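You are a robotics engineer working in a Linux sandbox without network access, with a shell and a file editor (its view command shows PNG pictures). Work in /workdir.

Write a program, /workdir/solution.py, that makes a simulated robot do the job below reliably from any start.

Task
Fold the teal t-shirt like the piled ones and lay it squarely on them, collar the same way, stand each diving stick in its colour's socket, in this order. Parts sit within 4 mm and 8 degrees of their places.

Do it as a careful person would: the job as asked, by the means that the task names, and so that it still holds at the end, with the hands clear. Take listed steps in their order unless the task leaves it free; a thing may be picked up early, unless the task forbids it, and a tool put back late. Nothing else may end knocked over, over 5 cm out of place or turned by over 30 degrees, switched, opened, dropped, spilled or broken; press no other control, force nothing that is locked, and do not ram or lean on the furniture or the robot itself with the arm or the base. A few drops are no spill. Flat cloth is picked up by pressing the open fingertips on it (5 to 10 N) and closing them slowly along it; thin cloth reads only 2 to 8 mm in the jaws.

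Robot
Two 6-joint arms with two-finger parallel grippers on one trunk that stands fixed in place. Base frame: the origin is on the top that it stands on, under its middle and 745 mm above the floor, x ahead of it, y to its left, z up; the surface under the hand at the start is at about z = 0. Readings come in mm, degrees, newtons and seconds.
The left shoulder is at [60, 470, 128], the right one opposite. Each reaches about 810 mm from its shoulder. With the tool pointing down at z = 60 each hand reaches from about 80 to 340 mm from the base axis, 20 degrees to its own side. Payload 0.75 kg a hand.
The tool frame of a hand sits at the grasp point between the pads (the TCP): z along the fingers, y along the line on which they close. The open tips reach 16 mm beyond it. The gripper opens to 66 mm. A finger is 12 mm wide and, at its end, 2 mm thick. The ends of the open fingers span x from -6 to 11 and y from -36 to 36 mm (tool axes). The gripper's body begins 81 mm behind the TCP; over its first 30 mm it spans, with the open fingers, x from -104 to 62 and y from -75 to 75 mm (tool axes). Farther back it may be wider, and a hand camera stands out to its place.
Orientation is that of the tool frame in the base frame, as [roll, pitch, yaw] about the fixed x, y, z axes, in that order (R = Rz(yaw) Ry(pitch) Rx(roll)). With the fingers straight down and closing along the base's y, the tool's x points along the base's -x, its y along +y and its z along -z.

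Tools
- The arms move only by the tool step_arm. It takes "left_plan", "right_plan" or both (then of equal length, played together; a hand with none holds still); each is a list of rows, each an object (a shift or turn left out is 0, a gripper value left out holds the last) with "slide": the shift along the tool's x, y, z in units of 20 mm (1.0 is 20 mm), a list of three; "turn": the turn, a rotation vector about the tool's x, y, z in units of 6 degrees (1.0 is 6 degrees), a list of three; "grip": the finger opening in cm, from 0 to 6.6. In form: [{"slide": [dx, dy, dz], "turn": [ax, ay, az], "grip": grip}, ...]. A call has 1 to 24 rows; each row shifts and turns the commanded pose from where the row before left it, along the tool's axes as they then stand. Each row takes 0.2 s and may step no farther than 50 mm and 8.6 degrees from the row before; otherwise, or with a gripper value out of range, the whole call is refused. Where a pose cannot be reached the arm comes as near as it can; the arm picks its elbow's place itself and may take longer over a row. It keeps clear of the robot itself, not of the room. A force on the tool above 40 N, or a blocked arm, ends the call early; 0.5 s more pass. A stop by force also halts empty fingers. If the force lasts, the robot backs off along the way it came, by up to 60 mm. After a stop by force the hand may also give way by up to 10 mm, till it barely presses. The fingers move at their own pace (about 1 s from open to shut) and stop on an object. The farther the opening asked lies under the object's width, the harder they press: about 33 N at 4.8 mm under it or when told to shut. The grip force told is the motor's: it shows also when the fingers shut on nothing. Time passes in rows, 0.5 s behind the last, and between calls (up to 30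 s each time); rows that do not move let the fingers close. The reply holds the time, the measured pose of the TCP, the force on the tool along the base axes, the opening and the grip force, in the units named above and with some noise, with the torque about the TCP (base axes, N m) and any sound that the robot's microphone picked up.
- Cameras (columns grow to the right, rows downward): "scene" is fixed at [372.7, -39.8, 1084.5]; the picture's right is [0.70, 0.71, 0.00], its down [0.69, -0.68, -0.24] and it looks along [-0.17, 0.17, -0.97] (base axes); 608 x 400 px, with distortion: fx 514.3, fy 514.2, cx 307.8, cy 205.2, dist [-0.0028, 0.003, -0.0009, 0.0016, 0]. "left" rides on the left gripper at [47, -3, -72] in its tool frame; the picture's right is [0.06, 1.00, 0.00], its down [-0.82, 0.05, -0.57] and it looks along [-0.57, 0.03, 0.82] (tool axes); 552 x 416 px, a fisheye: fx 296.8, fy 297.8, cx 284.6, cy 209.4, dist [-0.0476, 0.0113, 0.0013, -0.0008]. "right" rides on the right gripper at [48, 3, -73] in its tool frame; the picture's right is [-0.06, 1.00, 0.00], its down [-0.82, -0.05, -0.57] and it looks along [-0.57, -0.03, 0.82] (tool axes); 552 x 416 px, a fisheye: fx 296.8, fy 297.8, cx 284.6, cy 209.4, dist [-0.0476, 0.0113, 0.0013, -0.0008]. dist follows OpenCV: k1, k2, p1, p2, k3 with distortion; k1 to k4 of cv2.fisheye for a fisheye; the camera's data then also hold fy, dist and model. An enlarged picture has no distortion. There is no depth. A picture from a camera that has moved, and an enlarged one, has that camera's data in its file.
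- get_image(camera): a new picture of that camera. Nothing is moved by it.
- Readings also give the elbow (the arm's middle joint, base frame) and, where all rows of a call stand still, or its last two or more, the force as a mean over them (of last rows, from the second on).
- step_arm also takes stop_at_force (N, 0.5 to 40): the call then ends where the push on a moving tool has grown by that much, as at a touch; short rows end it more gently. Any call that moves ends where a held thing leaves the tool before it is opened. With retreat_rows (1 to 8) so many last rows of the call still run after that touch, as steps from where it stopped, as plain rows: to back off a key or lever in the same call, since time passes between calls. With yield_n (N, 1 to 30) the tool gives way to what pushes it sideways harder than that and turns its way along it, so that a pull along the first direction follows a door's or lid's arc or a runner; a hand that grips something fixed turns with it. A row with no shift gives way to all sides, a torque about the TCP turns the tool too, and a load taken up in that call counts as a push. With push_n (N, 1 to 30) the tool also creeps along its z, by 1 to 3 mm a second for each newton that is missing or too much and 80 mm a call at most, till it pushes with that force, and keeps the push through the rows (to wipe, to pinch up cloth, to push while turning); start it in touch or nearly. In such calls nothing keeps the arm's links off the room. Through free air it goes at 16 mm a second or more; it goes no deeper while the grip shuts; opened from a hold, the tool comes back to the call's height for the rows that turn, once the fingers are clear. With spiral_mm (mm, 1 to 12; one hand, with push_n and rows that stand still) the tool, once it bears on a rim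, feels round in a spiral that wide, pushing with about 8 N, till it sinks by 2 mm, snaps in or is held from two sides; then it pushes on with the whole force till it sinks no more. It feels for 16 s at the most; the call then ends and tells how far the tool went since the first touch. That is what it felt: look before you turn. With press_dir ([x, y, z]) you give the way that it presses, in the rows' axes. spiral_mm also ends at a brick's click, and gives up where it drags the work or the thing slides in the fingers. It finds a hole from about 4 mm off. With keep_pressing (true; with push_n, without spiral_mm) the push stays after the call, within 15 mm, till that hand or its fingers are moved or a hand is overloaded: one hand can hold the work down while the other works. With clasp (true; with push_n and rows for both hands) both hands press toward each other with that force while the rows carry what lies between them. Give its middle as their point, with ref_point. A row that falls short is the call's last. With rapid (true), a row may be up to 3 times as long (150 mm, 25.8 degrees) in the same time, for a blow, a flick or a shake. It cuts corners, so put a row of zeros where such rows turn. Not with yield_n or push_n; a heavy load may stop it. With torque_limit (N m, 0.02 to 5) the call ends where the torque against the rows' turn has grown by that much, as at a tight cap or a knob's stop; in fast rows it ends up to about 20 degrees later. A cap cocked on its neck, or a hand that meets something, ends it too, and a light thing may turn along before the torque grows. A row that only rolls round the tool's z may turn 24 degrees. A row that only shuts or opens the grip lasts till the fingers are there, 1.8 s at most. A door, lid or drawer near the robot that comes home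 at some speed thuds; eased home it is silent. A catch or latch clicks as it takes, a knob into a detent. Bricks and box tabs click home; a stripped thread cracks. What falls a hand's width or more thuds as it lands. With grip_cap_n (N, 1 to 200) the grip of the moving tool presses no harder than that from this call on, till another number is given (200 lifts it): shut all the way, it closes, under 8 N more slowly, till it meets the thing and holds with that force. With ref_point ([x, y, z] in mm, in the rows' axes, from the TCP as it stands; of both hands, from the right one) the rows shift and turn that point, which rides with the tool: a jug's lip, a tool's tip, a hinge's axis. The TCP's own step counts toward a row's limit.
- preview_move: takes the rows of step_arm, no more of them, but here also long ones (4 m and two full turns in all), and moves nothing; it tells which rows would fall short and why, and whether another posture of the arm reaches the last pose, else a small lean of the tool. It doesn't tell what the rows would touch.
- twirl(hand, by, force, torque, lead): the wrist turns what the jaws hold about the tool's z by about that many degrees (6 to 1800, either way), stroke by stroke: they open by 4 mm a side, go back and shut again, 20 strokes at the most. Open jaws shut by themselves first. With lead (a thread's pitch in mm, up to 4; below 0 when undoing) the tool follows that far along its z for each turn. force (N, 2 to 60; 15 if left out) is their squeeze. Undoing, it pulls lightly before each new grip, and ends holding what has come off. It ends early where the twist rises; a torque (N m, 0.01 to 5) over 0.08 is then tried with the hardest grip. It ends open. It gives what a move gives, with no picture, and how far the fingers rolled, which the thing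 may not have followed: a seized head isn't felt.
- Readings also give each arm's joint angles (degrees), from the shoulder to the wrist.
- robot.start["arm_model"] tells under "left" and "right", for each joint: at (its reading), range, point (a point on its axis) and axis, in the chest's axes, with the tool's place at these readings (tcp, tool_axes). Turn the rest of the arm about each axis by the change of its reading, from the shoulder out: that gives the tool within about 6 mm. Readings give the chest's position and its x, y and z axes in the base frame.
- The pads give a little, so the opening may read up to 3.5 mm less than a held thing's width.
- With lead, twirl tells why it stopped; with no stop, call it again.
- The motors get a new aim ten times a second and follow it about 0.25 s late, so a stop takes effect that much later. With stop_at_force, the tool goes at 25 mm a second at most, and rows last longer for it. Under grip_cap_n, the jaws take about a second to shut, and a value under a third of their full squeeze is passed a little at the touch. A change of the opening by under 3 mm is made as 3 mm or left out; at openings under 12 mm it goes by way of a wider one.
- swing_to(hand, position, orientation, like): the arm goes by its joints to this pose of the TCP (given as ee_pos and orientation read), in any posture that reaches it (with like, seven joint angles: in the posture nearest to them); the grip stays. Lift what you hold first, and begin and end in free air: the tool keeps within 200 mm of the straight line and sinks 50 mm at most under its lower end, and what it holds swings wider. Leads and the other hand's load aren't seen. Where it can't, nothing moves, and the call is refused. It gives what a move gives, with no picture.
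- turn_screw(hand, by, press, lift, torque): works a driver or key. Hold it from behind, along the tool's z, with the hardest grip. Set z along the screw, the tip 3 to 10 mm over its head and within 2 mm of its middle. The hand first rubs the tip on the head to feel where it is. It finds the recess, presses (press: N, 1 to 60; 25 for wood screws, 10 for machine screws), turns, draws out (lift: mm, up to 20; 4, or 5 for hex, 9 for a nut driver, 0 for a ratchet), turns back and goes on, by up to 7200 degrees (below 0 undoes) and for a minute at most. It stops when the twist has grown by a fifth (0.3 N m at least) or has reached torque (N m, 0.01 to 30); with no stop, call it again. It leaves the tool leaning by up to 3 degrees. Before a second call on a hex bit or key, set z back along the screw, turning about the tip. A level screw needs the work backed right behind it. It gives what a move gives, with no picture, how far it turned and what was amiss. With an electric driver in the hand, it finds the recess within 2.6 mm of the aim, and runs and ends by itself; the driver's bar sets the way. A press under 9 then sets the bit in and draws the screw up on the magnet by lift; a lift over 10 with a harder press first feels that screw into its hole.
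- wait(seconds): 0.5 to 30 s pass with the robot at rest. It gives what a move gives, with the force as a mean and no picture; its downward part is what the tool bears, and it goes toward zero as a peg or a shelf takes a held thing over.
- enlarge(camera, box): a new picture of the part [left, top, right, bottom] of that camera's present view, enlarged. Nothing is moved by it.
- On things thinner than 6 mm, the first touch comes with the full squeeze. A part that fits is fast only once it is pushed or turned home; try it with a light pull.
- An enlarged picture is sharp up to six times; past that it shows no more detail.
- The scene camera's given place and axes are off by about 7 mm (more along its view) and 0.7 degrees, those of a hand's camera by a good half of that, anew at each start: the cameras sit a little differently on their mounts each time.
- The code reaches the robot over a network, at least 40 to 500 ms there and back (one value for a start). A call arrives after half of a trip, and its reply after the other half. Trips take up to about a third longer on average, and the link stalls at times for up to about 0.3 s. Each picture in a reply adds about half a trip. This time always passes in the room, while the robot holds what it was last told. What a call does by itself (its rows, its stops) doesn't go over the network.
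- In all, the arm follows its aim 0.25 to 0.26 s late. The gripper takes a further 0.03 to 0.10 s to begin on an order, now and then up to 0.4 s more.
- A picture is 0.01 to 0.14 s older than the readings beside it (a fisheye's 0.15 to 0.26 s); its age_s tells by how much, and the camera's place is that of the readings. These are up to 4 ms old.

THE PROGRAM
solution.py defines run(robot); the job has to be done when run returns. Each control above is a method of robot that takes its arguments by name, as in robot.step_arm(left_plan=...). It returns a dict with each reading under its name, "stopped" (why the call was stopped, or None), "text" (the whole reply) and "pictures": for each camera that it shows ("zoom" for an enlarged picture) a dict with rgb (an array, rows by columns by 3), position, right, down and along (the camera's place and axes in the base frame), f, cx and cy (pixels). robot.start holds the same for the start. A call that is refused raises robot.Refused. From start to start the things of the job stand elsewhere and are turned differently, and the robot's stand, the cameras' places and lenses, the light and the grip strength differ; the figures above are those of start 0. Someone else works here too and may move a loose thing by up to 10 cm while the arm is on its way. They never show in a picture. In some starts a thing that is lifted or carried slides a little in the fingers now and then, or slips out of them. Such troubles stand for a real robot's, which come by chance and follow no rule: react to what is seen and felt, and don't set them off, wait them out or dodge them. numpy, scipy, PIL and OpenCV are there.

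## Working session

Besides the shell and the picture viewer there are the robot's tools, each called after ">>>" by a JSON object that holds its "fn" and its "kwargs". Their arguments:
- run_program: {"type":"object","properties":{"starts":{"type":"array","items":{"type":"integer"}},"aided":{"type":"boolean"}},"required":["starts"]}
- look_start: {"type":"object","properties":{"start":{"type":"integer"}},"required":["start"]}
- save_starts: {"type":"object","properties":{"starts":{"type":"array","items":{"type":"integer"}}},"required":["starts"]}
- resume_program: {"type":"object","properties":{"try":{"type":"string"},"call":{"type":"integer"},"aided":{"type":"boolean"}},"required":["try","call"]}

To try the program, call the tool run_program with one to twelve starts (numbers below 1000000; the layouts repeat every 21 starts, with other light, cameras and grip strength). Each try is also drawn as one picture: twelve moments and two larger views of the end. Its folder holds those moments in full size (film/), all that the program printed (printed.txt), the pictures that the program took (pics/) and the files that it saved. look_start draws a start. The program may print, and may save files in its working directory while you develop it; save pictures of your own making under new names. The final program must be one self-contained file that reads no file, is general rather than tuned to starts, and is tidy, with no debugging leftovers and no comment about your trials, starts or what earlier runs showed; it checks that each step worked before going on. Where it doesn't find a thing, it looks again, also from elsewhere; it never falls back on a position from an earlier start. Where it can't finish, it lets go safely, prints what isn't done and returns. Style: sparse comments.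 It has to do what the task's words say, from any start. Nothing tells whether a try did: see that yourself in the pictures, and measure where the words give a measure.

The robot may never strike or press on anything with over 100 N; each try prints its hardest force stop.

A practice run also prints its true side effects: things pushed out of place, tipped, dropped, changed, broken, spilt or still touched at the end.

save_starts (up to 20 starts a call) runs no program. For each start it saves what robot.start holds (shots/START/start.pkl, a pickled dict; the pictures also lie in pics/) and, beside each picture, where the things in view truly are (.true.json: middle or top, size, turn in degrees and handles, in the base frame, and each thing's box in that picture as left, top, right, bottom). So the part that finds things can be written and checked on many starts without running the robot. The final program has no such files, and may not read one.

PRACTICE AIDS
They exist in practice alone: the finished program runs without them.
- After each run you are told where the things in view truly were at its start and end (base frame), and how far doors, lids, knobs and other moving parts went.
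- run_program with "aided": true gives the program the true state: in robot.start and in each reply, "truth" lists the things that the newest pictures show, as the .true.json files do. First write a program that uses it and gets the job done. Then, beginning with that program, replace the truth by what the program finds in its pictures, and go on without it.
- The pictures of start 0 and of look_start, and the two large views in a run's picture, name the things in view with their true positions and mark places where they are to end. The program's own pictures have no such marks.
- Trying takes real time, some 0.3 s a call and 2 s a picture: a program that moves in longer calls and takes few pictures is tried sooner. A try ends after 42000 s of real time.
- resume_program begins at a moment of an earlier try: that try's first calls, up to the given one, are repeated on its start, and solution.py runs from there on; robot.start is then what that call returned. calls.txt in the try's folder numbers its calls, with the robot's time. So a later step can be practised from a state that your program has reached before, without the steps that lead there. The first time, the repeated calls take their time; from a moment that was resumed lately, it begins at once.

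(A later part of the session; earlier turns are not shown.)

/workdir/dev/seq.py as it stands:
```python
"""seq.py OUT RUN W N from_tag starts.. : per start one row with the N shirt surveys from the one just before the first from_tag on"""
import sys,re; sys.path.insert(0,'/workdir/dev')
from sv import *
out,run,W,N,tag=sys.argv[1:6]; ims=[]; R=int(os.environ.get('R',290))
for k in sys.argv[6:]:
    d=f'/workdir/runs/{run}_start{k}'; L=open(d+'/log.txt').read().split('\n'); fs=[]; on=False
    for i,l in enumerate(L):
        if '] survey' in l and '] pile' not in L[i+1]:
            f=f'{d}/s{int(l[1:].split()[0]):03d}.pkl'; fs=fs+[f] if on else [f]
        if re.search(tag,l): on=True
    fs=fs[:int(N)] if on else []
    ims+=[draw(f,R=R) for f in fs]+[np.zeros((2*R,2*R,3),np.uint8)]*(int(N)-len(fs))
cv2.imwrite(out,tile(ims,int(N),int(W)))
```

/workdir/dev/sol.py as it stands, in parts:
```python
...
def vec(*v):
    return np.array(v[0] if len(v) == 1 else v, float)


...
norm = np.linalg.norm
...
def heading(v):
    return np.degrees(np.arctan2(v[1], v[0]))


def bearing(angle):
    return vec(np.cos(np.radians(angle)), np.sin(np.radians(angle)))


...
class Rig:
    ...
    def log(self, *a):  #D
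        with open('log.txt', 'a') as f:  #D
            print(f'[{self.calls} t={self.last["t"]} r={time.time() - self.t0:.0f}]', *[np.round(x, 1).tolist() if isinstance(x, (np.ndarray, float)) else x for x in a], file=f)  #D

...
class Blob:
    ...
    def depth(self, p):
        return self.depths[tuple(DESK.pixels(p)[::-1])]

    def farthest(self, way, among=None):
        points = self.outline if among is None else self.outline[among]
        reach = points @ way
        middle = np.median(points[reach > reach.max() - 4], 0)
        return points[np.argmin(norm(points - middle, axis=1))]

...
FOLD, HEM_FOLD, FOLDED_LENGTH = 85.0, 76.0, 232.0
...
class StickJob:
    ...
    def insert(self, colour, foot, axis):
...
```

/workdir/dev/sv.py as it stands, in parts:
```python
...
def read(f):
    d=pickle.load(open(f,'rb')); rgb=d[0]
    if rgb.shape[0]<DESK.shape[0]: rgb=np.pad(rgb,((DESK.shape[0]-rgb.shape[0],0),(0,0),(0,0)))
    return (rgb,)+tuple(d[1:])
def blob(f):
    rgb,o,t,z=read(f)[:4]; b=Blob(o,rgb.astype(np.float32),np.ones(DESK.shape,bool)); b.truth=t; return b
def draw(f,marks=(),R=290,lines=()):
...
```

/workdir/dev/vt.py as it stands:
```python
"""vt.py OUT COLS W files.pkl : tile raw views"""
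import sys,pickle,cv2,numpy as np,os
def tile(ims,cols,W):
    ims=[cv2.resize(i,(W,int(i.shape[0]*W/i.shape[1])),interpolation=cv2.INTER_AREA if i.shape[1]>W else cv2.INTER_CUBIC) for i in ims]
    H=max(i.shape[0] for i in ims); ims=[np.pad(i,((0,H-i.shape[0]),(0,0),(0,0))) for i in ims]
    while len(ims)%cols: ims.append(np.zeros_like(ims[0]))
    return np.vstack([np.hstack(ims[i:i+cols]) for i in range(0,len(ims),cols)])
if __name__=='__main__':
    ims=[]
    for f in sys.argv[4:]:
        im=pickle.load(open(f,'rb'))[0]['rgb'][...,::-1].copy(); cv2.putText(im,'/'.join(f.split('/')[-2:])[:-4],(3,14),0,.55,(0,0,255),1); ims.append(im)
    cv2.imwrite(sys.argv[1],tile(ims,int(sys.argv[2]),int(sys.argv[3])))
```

```bash
cd /workdir/runs; grep -h 'shut' 015_start{84,89,91,95,97}/log.txt | awk '{print $4,$5=="again"?"again":"", $0}' | sed 's/.*r=[0-9]*\]//' | head -70 | cut -c1-70 | paste - - ; sed -n '/TRANSFER/,/RESULT/p' 015_start97/log.txt | cut -c1-260
```

```text
 shut r:[392, -231, 1] F[-1, 0, 11] w4.2 g12.3 	 shut l:[403, -138, 6] F[-3, 0, 7] w3.9 g19.9 
 shut r:[355, -553, 2] F[-2, 0, 12] w4.5 g5.3 	 shut l:[133, -156, 5] F[2, -10, 10] w4.5 g4.8 
 shut r:[305, -378, 1] F[3, 2, 15] w5.5 g1.8 	 shut again r:[305, -378, 1] F[3, 1, 15] w5.5 g2.3 
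 shut r:[113, -17, 3] F[1, 5, 10] w6.0 g2.9 	 shut again r:[113, -17, 3] F[2, 4, 10] w5.9 g2.8 
 shut r:[120, -312, 2] F[2, 1, 10] w0.0 g16.0 	 shut r:[128, -303, 3] F[-1, -2, 3] w0.0 g0.0 
 shut again r:[128, -303, 3] F[0, -3, 3] w0.0 g0.0 	 shut r:[134, -296, 3] F[-3, -4, 8] w4.0 g2.5 
 shut again r:[134, -296, 3] F[-3, -5, 8] w4.0 g3.1 	 shut r:[428, 55, 7] F[8, 18, 12] w5.3 g4.0 
 shut r:[444, -332, 3] F[-3, 1, 8] w6.5 g4.7 	 shut l:[134, -117, 9] F[2, 0, 9] w4.2 g5.9 
 shut r:[130, -209, 4] F[2, -2, 15] w3.0 g19.9 	 shut l:[348, -61, 7] F[2, -2, 8] w8.6 g13.4 
 shut r:[347, -237, 6] F[3, 1, 9] w3.6 g20.2 	 shut l:[419, 444, 6] F[-3, 2, 13] w17.9 g20.1 
 shut l:[532, 259, 5] F[1, 2, 11] w17.8 g19.8 	 shut l:[390, 271, 4] F[-4, 2, 13] w17.9 g19.9 
 shut l:[460, 197, 7] F[-7, 4, 11] w17.9 g20.0 	 shut l:[475, 452, 6] F[-3, 2, 14] w17.9 g19.8 
 shut l:[518, 410, 6] F[-3, -1, 13] w17.8 g19.6 	 shut r:[336, -251, 2] F[0, 0, 11] w4.1 g12.4 
 shut l:[389, -139, 9] F[-3, 2, 9] w2.9 g33.3 	 shut r:[348, -526, 1] F[0, 0, 13] w3.4 g32.4 
 shut l:[123, -193, 10] F[1, -13, 12] w5.2 g5.7 	 shut r:[310, -401, 2] F[2, 1, 14] w2.8 g12.7 
 shut r:[124, -126, 1] F[1, -2, 10] w5.5 g4.2 	 shut r:[235, -390, 2] F[4, 3, 3] w2.2 g32.5 
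 shut r:[382, 28, 1] F[12, 15, 12] w2.5 g32.1 	 shut r:[519, -332, 2] F[4, 1, 9] w4.3 g4.1 
 shut r:[332, -89, 3] F[5, 6, 10] w5.0 g8.2 	 shut l:[161, -213, 12] F[-1, 6, 7] w2.7 g20.5 
 shut r:[209, -314, 4] F[0, -1, 12] w8.5 g3.5 	 shut l:[333, -93, 9] F[4, -8, 10] w7.0 g6.3 
 shut r:[414, -268, 6] F[10, 6, 10] w7.1 g5.6 	 shut l:[409, 390, 6] F[-3, 2, 14] w17.5 g33.1 
 shut l:[511, 232, 4] F[1, 2, 12] w17.6 g33.5 	 shut l:[392, 158, 5] F[-5, 6, 12] w17.6 g32.9 
 shut l:[467, 171, 5] F[-6, 4, 10] w17.5 g33.7 	 shut l:[468, 168, 6] F[-10, 9, 11] w17.5 g32.9 
 shut l:[460, 307, 7] F[-2, -1, 15] w17.5 g33.0 	 shut l:[463, 437, 6] F[-8, -1, 12] w17.6 g32.8 
 shut r:[387, -361, 2] F[-1, -1, 8] w6.0 g2.7 	 shut again r:[387, -361, 2] F[-1, -2, 9] w6.0 g2.3 
 shut l:[404, -154, 5] F[-9, 14, 8] w3.6 g7.3 	 shut r:[338, -562, 1] F[0, 0, 10] w3.2 g12.4 
 shut l:[142, -187, 4] F[1, -10, 10] w3.6 g2.9 	 shut again l:[141, -188, 4] F[0, -11, 11] w3.6 g3.0 
 shut r:[311, -394, 1] F[5, 2, 10] w4.4 g17.1 	 shut r:[143, -37, 10] F[1, 0, 9] w3.6 g6.8 
 shut r:[146, -318, 3] F[1, 3, 9] w2.2 g27.8 	 shut r:[477, 8, 7] F[12, 16, 11] w4.2 g9.7 
 shut r:[468, -350, 3] F[3, 2, 10] w6.4 g5.2 	 shut l:[155, -140, 6] F[2, -3, 11] w1.6 g28.0 
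 shut r:[162, -264, 3] F[0, -1, 16] w3.4 g8.2 	 shut l:[349, -93, 4] F[2, 0, 8] w8.2 g26.3 
 shut r:[367, -275, 7] F[5, 3, 9] w7.8 g12.3 	 shut l:[409, 391, 6] F[-2, 2, 15] w17.6 g28.2 
 shut l:[535, 143, 5] F[-1, 2, 5] w17.6 g28.1 	 shut l:[427, 85, 1] F[4, 0, 11] w17.6 g27.9 
 shut l:[475, 149, 3] F[1, 2, 11] w17.6 g27.6 	 shut l:[465, 342, 5] F[-6, 1, 14] w17.6 g27.7 
 shut l:[515, 313, 6] F[2, -4, 14] w17.6 g28.4 	 shut r:[467, -233, 1] F[-6, -3, 6] w4.2 g18.3 
 shut l:[400, -136, 1] F[-3, 4, 9] w3.4 g31.7 	 shut r:[352, -535, 3] F[2, -1, 10] w3.6 g10.5 
[159 t=324.3 r=3184] TRANSFER size 242.8 207.1 angle 3.0 bias [0.0, 0.0]
[159 t=324.3 r=3184]   grips [23.4, 19.4] [97.9, -92.3] free [201.6, 205.6]
[159 t=324.3 r=3184]   plan left cost 14.3 dips [80, 80, 70, 70, 55, 40, 40, 55, 70, 80, 80, 80, 80, 80, 70, 80, 90, 90, 90, 90, 70, 50] trail 40
[159 t=324.3 r=3185]   plan right cost 19.1 dips [90, 90, 90, 90, 90, 90, 90, 90, 90, 90, 80, 80, 62, 50, 39, 39, 46, 46, 49, 49, 49, 49] trail 40
[161 t=328.2 r=3196]   hover right edge off 9.993799 shift [-1.0, -11.0]
[163 t=333.3 r=3211]   hover left edge off -2.8 shift [2.0, 0.0]
[164 t=335.3 r=3227]    want left [312.0, -66.0, 3.6] at [313.0, -68.3, 8.4]
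[165 t=337.9 r=3336] shut l:[316, -67, 1] F[-2, 3, 9] w6.1 g15.9 
[165 t=337.9 r=3336]    want right [319.0, -267.0, 2.0] at [322.9, -260.2, 7.5]
[166 t=340.6 r=3437] shut r:[323, -264, 8] F[2, 2, 10] w8.6 g27.6 
[168 t=349.1 r=3712] carried l:[91, 251, 290] F[2, -4, 7] w5.0 g29.1 r:[58, 68, 275] F[5, 18, 4] w6.8 g21.9 
[169 t=352.6 r=3840] carried l:[278, 213, 63] F[-8, 6, 0] w5.0 g28.9 r:[251, 28, 78] F[-12, -15, -1] w6.5 g21.7 
[170 t=353.8 r=3889]    goal [281.9, 217.2, 66.0] [252.5, 29.2, 66.0] off [-1.0, -2.0, -0.1] [0.1, -1.2, 0.8]
[177 t=368.0 r=4024] survey left 2 area 45412 cut 0
[178 t=370.5 r=4029] RESULT size [229.7, 230.9] overhang far,left,near,right [-6.8, 24.3, 7.5, 17.6] angle 0.0 collar [-10.3, 7.0] 3.34237 face True
```

```bash
cd /workdir
cd dev; R=330 python seq.py /tmp/a.png 015 250 8 'DIAGONAL' 101 88 96 94; grep -v 'want\|shut\|plan' ../runs/015_start96/log.txt | sed -n '5,60p' | cut -c1-230
```

```text
[38 t=71.9 r=190] pile [212.8, -77.7] 18.5 212.1 179.7 {'name': 'folded white t-shirt', 'centre': [207.0, -74.0, 31.0], 'size': [189.0, 229.0, 21.0], 'yaw': 109.0, 'tilt': 0, 'foot_top_z': [21.0, 42.0]}
[40 t=73.5 r=194] survey left 1 area 37120 cut 1
[40 t=73.5 r=194] pile [211.9, -74.7] 18.0 211.4 179.8 {'name': 'folded white t-shirt', 'centre': [207.0, -74.0, 31.0], 'size': [189.0, 229.0, 21.0], 'yaw': 109.0, 'tilt': 0, 'foot_top_z': [21.0, 42.0]}
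[45 t=80.4 r=212] survey right 2 area 33572 cut 0
[45 t=80.4 r=212]    TRUE [[272, -337, 1], [311, -392, 1], [335, -426, 5], [219, -274, 1]] [300.0, -457.0, 1.0] {'top_z': 73.0, 'lies_open': 0.24}
[45 t=80.4 r=213] lane [170.0, -310.0] 18.0 edge 564.0 [-12, 7, 13, 20, 4, 49, -19, -7, 48, 94, 63]
[45 t=80.4 r=213] bed [410.0, -120.0] 80.0 [70, 44, 56, 95, 104, 39, 42, 40]
[45 t=80.4 r=214] slant [260.0, -335.0] 80.0 [263, 91, 20, 35, 129, 53, 61, 219, 42, 63, 37, 73]
[45 t=80.4 r=214] DRAW OUT [340.9, -470.8] -70.8 lead None collar 3.6597269 [0, 0]
[47 t=86.0 r=227]   hover right edge off 2.8 shift [-1.0, 2.0]
[50 t=94.5 r=476] carried r:[360, -527, 485] F[1, -2, -4] w3.7 g11.4 
[51 t=98.4 r=611] carried r:[420, -125, 17] F[-8, -8, 1] w3.7 g11.0 
[57 t=106.1 r=695] survey right 2 area 59740 cut 0
[57 t=106.1 r=695]    TRUE [[334, -529, 2], [338, -467, 2], [375, -244, 1], [428, -331, 1]] [451.0, -135.0, 2.0] {'top_z': 40.0, 'lies_open': 0.42}
[57 t=106.1 r=695] DIAGONAL [441.3, -95.3] [329.7, -523.7] 397.8
[59 t=110.3 r=706]   hover right edge off -2.0 shift [0.0, 4.0]
[61 t=113.9 r=715]   hover left edge off -6.0 shift [0.0, 0.0]
[65 t=125.4 r=993] carried l:[69, 103, 323] F[1, -11, 8] w3.5 g30.0 r:[0, -290, 328] F[3, -5, -8] w3.2 g29.6 
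[66 t=128.5 r=1084] carried l:[322, 57, 29] F[-8, 9, 1] w3.5 g30.0 r:[252, -330, 25] F[-7, -4, 0] w3.2 g30.5 
[67 t=129.5 r=1123]    goal [329.1, 56.8, 25.0] [260.0, -335.0, 25.0] off [0.6, -1.2, -0.2] [-0.9, 0.1, -0.4]
[76 t=140.5 r=1244] survey right 3 area 84824 cut 0
[76 t=140.5 r=1244]    TRUE [[271, -350, 5], [20, -198, 2], [160, 100, 1], [106, -84, 43]] [313.0, 50.0, 16.0] {'top_z': 77.0, 'lies_open': 0.55}
[81 t=149.0 r=1263] survey left 2 area 63276 cut 0
[82 t=151.3 r=1268] collar None 5.8408637 square 61.0 area 63276.0
[82 t=151.3 r=1268] HEM [40.7, -160.0] [266.4, -285.1] 258.1 half 128.0
[84 t=155.1 r=1279]   hover right edge off 2.0 shift [-6.0, -7.0]
[86 t=158.8 r=1288]   hover left edge off 2.0 shift [-2.0, -9.0]
[95 t=180.2 r=1980] carried l:[602, -29, 424] F[-2, 2, 1] w1.7 g10.4 r:[678, -263, 422] F[1, 1, 6] w3.5 g29.9 
[97 t=186.8 r=2118] carried l:[157, -186, 33] F[-1, 19, 5] w1.7 g10.1 r:[234, -424, 20] F[1, 0, 2] w3.1 g30.0 
[98 t=187.7 r=2146]    goal [147.6, -182.7, 22.0] [226.7, -426.2, 22.0] off [9.2, -3.1, 9.5] [-0.8, 0.1, -1.8]
[107 t=203.1 r=2257] survey right 3 area 104108 cut 0
[107 t=203.1 r=2257]    TRUE [[229, -479, 2], [192, -226, 2], [453, -79, 7], [482, -408, 9]] [531.0, -251.0, 2.0] {'top_z': 39.0, 'lies_open': 0.71}
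[107 t=203.1 r=2257] collar (array([ 546.31431952, -260.46625658]), 5.896981112503007, np.float64(361.4985207277147), np.float64(12.350834077105294)) 3.7648757 square 14.7 area 104108.0
[107 t=203.1 r=2257] HEM [155.1, -192.9] [231.3, -482.7] 299.6 half 138.8
[109 t=207.7 r=2270]   hover right edge off 2.8 shift [1.0, -2.0]
[111 t=211.4 r=2279]   hover left edge off -8.7876 shift [-9.0, -2.0]
[116 t=226.3 r=2628] carried l:[602, -29, 418] F[-2, 2, 1] w2.4 g27.8 r:[687, -283, 422] F[-16, -4, -10] w3.0 g30.0 
[117 t=231.9 r=2783] carried l:[179, -176, 42] F[2, 14, 10] w2.2 g27.3 r:[241, -434, 23] F[0, 0, 3] w2.8 g29.8 
[118 t=232.8 r=2811]    goal [144.2, -172.4, 22.0] [230.0, -436.4, 22.0] off [-29.7, -0.1, -15.2] [-1.9, -0.3, -1.3]
[129 t=249.4 r=2903] survey right 4 area 112740 cut 0
[129 t=249.4 r=2903]    TRUE [[211, -441, 4], [159, -158, 5], [371, -36, 6], [503, -376, 9]] [476.0, -125.0, 4.0] {'top_z': 32.0, 'lies_open': 0.76}
[129 t=249.4 r=2903] collar (array([ 495.11167586, -127.3258725 ]), 25.59275159771424, np.float64(380.50960072859283), np.float64(26.73665449516919)) 3.9977908 square 19.4 area 112740.0
[129 t=249.4 r=2903]   body [127.7, -309.3] 26.4 reach [-13.1, 44.9, 78.3] face up False
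[129 t=249.4 r=2903] FOLD 1 at 69.7 122.1 line 74.3 free 34.8
[131 t=252.2 r=2911]   hover right edge off 2.0 shift [-4.0, 4.0]
[145 t=275.4 r=2965] UPSET the fingers did not take the cloth
[153 t=284.4 r=2990] survey right 4 area 112716 cut 0
[153 t=284.4 r=2990]    TRUE [[211, -441, 4], [159, -158, 5], [371, -36, 6], [503, -376, 9]] [476.0, -125.0, 4.0] {'top_z': 32.0, 'lies_open': 0.76}
[153 t=284.4 r=2990]   follow [409.8, -2.0] 1.3 2.699193
[153 t=284.4 r=2990]   sides [(38, -159), (154, -142), (151, -146), (144, -148), (137, -149), (141, -209), (145, -230), (147, -195), (94, -96)] s 6.5 409.7
[153 t=284.4 r=2990] FOLD 1 at 69.9 124.1 line 75.8 free 35.3
[155 t=287.1 r=2997]   hover right edge off 2.0 shift [0.0, 0.0]
[169 t=309.8 r=3044] UPSET the fingers did not take the cloth
[177 t=318.7 r=3071] survey right 4 area 112956 cut 0
[177 t=318.7 r=3071]    TRUE [[211, -441, 4], [159, -158, 5], [371, -36, 6], [503, -376, 9]] [476.0, -125.0, 4.0] {'top_z': 32.0, 'lies_open': 0.76}
[177 t=318.7 r=3071]   follow [410.8, -1.3] 1.8 2.7745776
```

View /tmp/a.png

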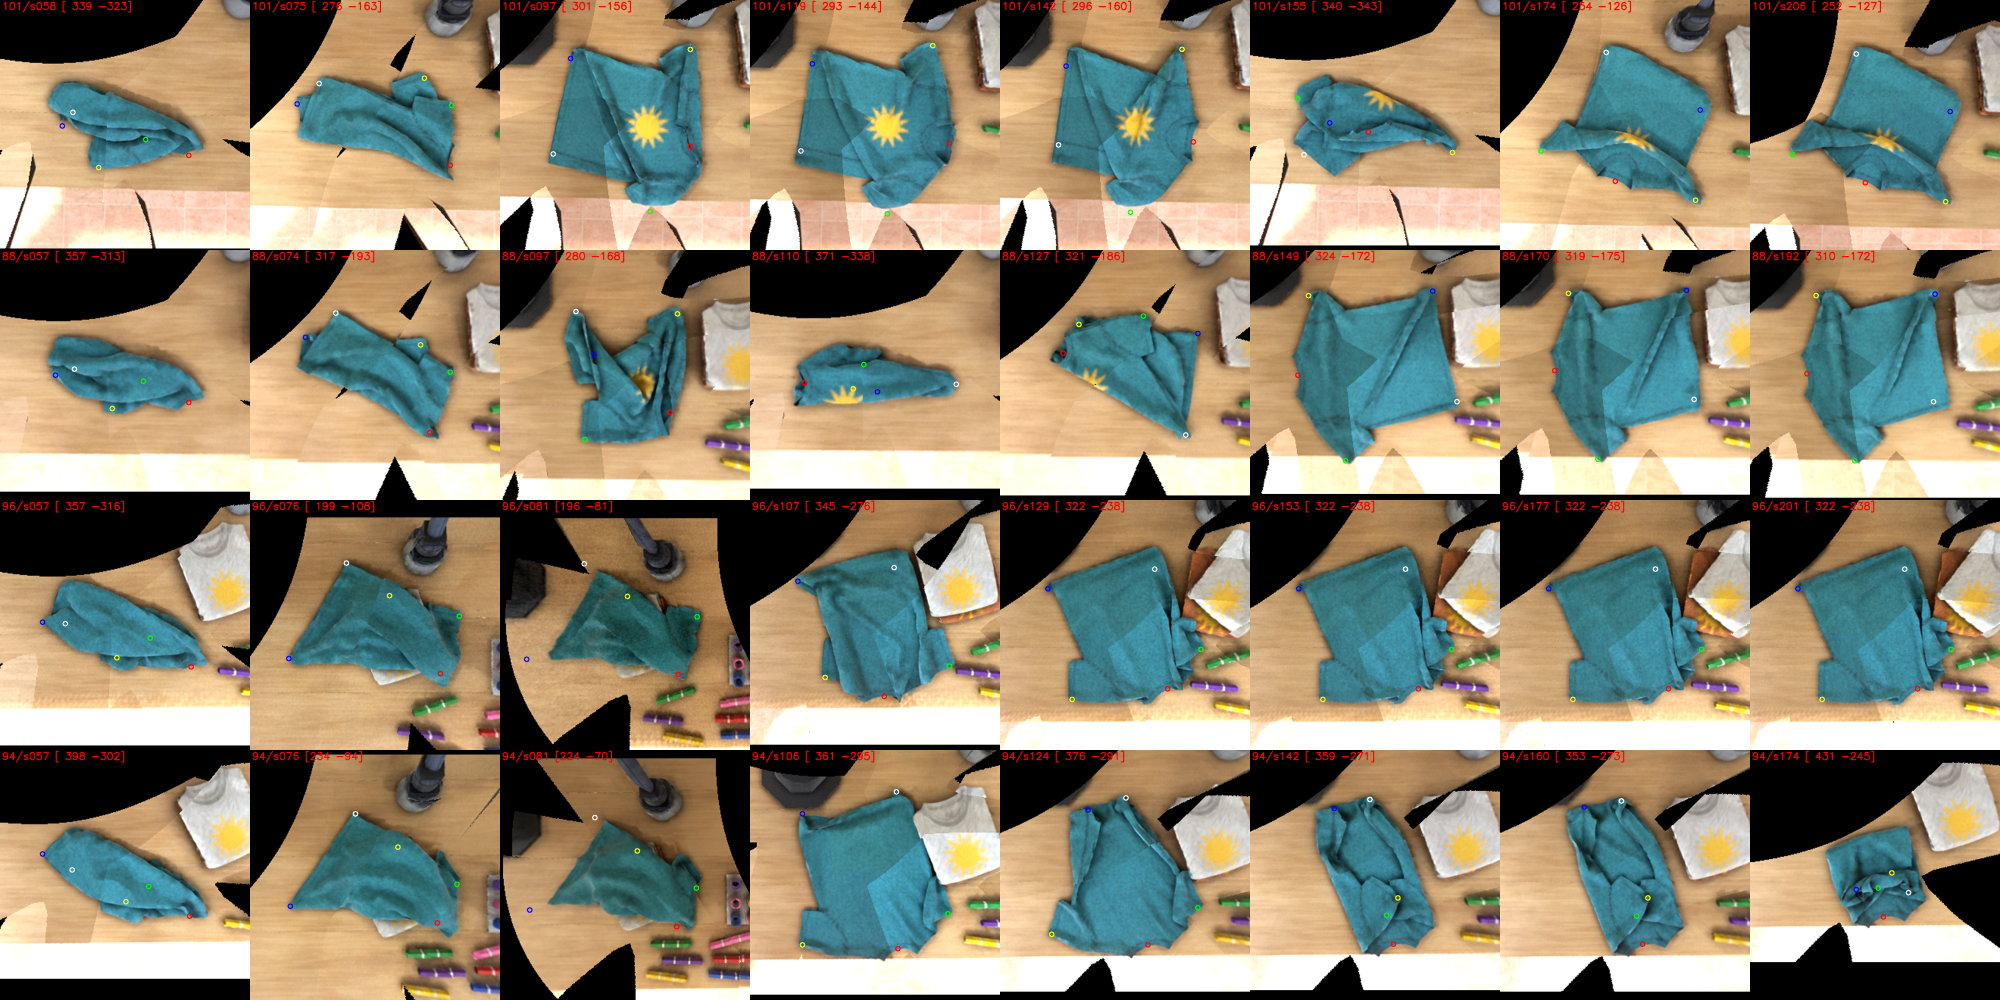

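```bash
cd /workdir/dev; cat > t_tail.py <<'E'
import sys,re,glob; sys.path.insert(0,'/workdir/dev')
from sv import *
ims=[]
for d in [d for r in sys.argv[1:] for d in sorted(glob.glob(f'/workdir/runs/{r}_start*'))]:
    L=open(d+'/log.txt').read().split('\n'); f=None; n=0
    for i,l in enumerate(L):
        if '] survey right' in l: 
            f=f'{d}/s{int(l[1:].split()[0]):03d}.pkl'
            if n==1: ims.append(draw(f,R=290)); n=2
        if 'DIAGONAL' in l and n==0:
            v=[float(x) for x in re.findall(r'-?\d+\.\d+',l.split('DIAGONAL')[1])]; ims.append(draw(f,marks=[v[:2],v[2:4]],R=290)); n=1
cv2.imwrite('/tmp/a.png',tile(ims,8,250))
E
python t_tail.py 013 015
```

```text
(no output)
```

View /tmp/a.png

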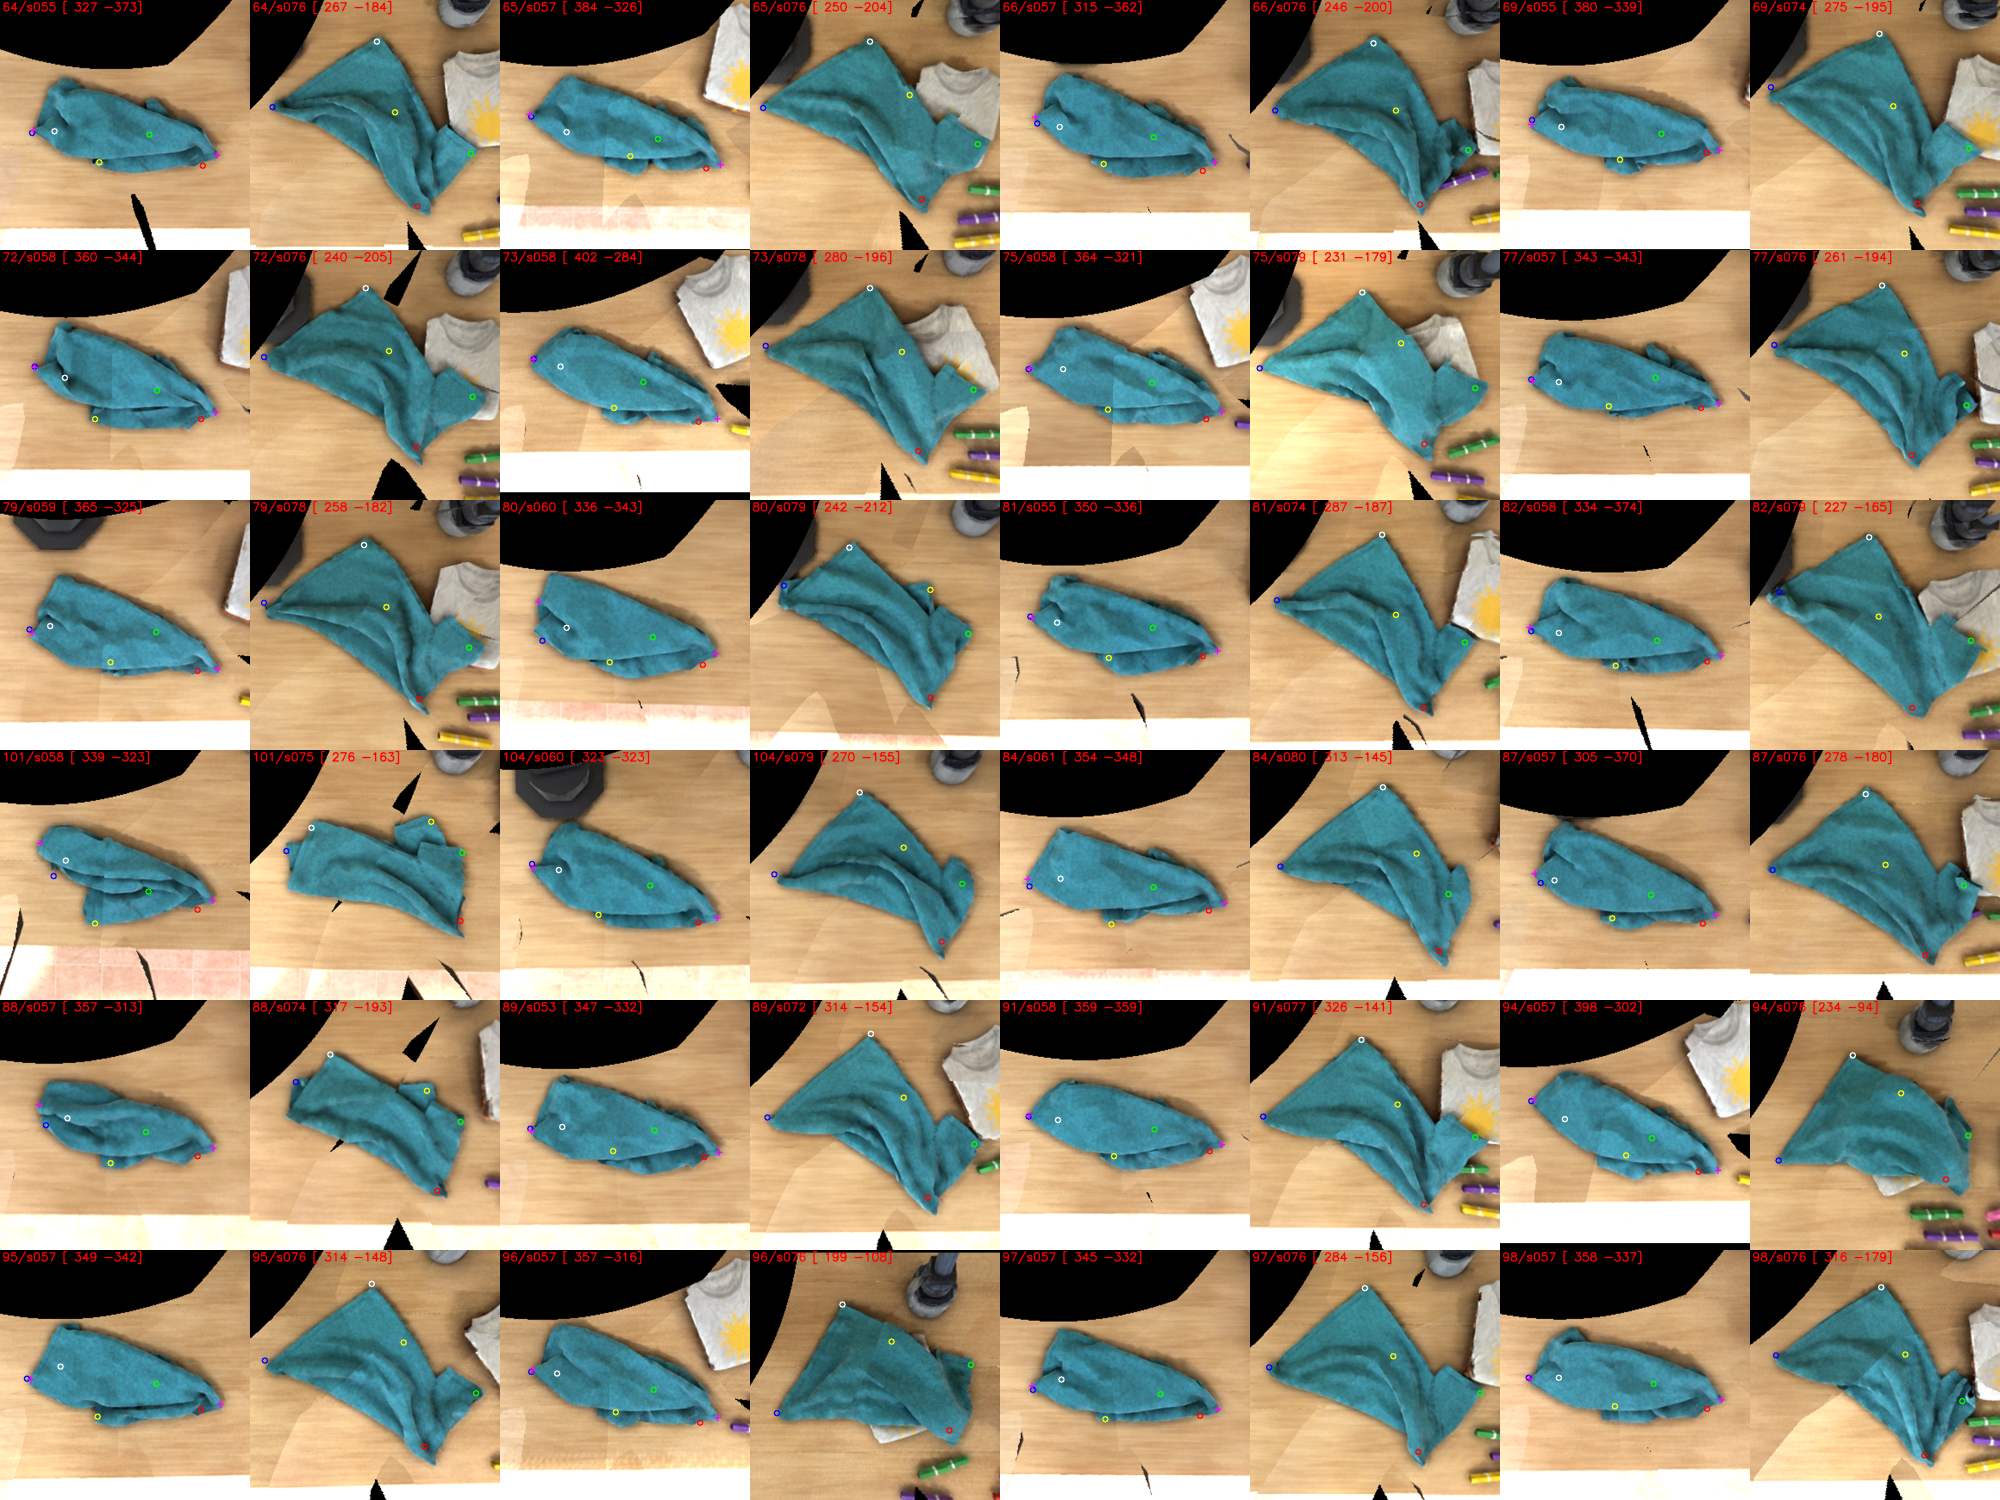

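```bash
cd /workdir/dev; cat > t_tail2.py <<'E'
import sys,re,glob; sys.path.insert(0,'/workdir/dev')
from sv import *
for d in [d for r in sys.argv[1:] for d in sorted(glob.glob(f'/workdir/runs/{r}_start*'))]:
    L=open(d+'/log.txt').read().split('\n'); f=None
    for i,l in enumerate(L):
        if '] survey right' in l: f=f'{d}/s{int(l[1:].split()[0]):03d}.pkl'
        if 'DIAGONAL' in l:
            v=[float(x) for x in re.findall(r'-?\d+\.\d+',l.split('DIAGONAL')[1])]; b=blob(f); head=vec(v[:2]); T=vec(b.truth['own_corners'][0][:2])
            ax=heading(b.middle-head)
            print(d[-8:], 'depth',round(float(b.depth(T))),[round(norm(b.farthest(bearing(ax+a))-T)) for a in (0,10,20,25,30,35,40,45,50,55,60)], round(norm(T-head)), round(heading(T-b.middle)-ax)); break
E
python t_tail2.py 013 015
```

```text
_start64 depth -6 [7, 6, 6, 6, 6, 5, 5, 5, 5, 8, 8] 432 15
_start65 depth 3 [6, 5, 3, 3, 3, 2, 3, 3, 5, 10, 16] 453 12
_start66 depth -4 [16, 14, 14, 13, 11, 11, 11, 9, 7, 6, 7] 423 13
_start69 depth -4 [7, 11, 13, 14, 14, 14, 16, 18, 18, 19, 22] 440 7
_start72 depth -2 [3, 5, 7, 7, 11, 11, 13, 15, 19, 23, 34] 433 7
_start73 depth 3 [1, 8, 10, 12, 14, 16, 20, 22, 23, 25, 27] 448 8
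_start75 depth -2 [7, 5, 3, 4, 4, 5, 7, 9, 11, 15, 17] 458 11
_start77 depth -4 [5, 4, 5, 7, 7, 9, 11, 11, 13, 15, 19] 438 15
_start79 depth -7 [45, 12, 14, 16, 18, 20, 20, 22, 24, 26, 28] 446 16
_start80 depth -7 [86, 29, 26, 26, 26, 24, 24, 22, 22, 18, 10] 404 20
_start81 depth -6 [7, 7, 8, 8, 10, 12, 12, 14, 16, 18, 26] 442 6
_start82 depth -3 [10, 10, 6, 6, 6, 4, 4, 4, 4, 4, 5] 444 14
start101 depth -18 [81, 75, 70, 68, 66, 66, 64, 62, 133, 133, 135] 372 13
start104 depth -7 [9, 11, 13, 13, 15, 17, 19, 21, 22, 28, 39] 448 7
_start84 depth -6 [18, 15, 14, 10, 10, 10, 8, 8, 8, 6, 5] 454 16
_start87 depth -3 [82, 26, 24, 23, 23, 21, 19, 17, 17, 13, 7] 412 20
_start88 depth 3 [50, 47, 42, 36, 31, 16, 9, 7, 1, 15, 31] 391 12
_start89 depth -3 [5, 8, 10, 12, 12, 14, 18, 18, 20, 22, 26] 442 12
_start91 depth 2 [4, 1, 2, 2, 4, 4, 6, 6, 8, 14, 26] 452 5
_start94 depth -4 [10, 4, 4, 4, 6, 6, 8, 10, 10, 16, 24] 461 6
_start95 depth -9 [10, 9, 11, 12, 14, 14, 16, 16, 16, 18, 22] 453 13
_start96 depth -2 [8, 6, 4, 4, 4, 6, 6, 8, 8, 10, 14] 447 16
_start97 depth -4 [12, 10, 8, 8, 6, 6, 5, 5, 5, 4, 5] 432 20
_start98 depth -2 [4, 5, 5, 7, 7, 9, 9, 11, 13, 15, 17] 450 8
```

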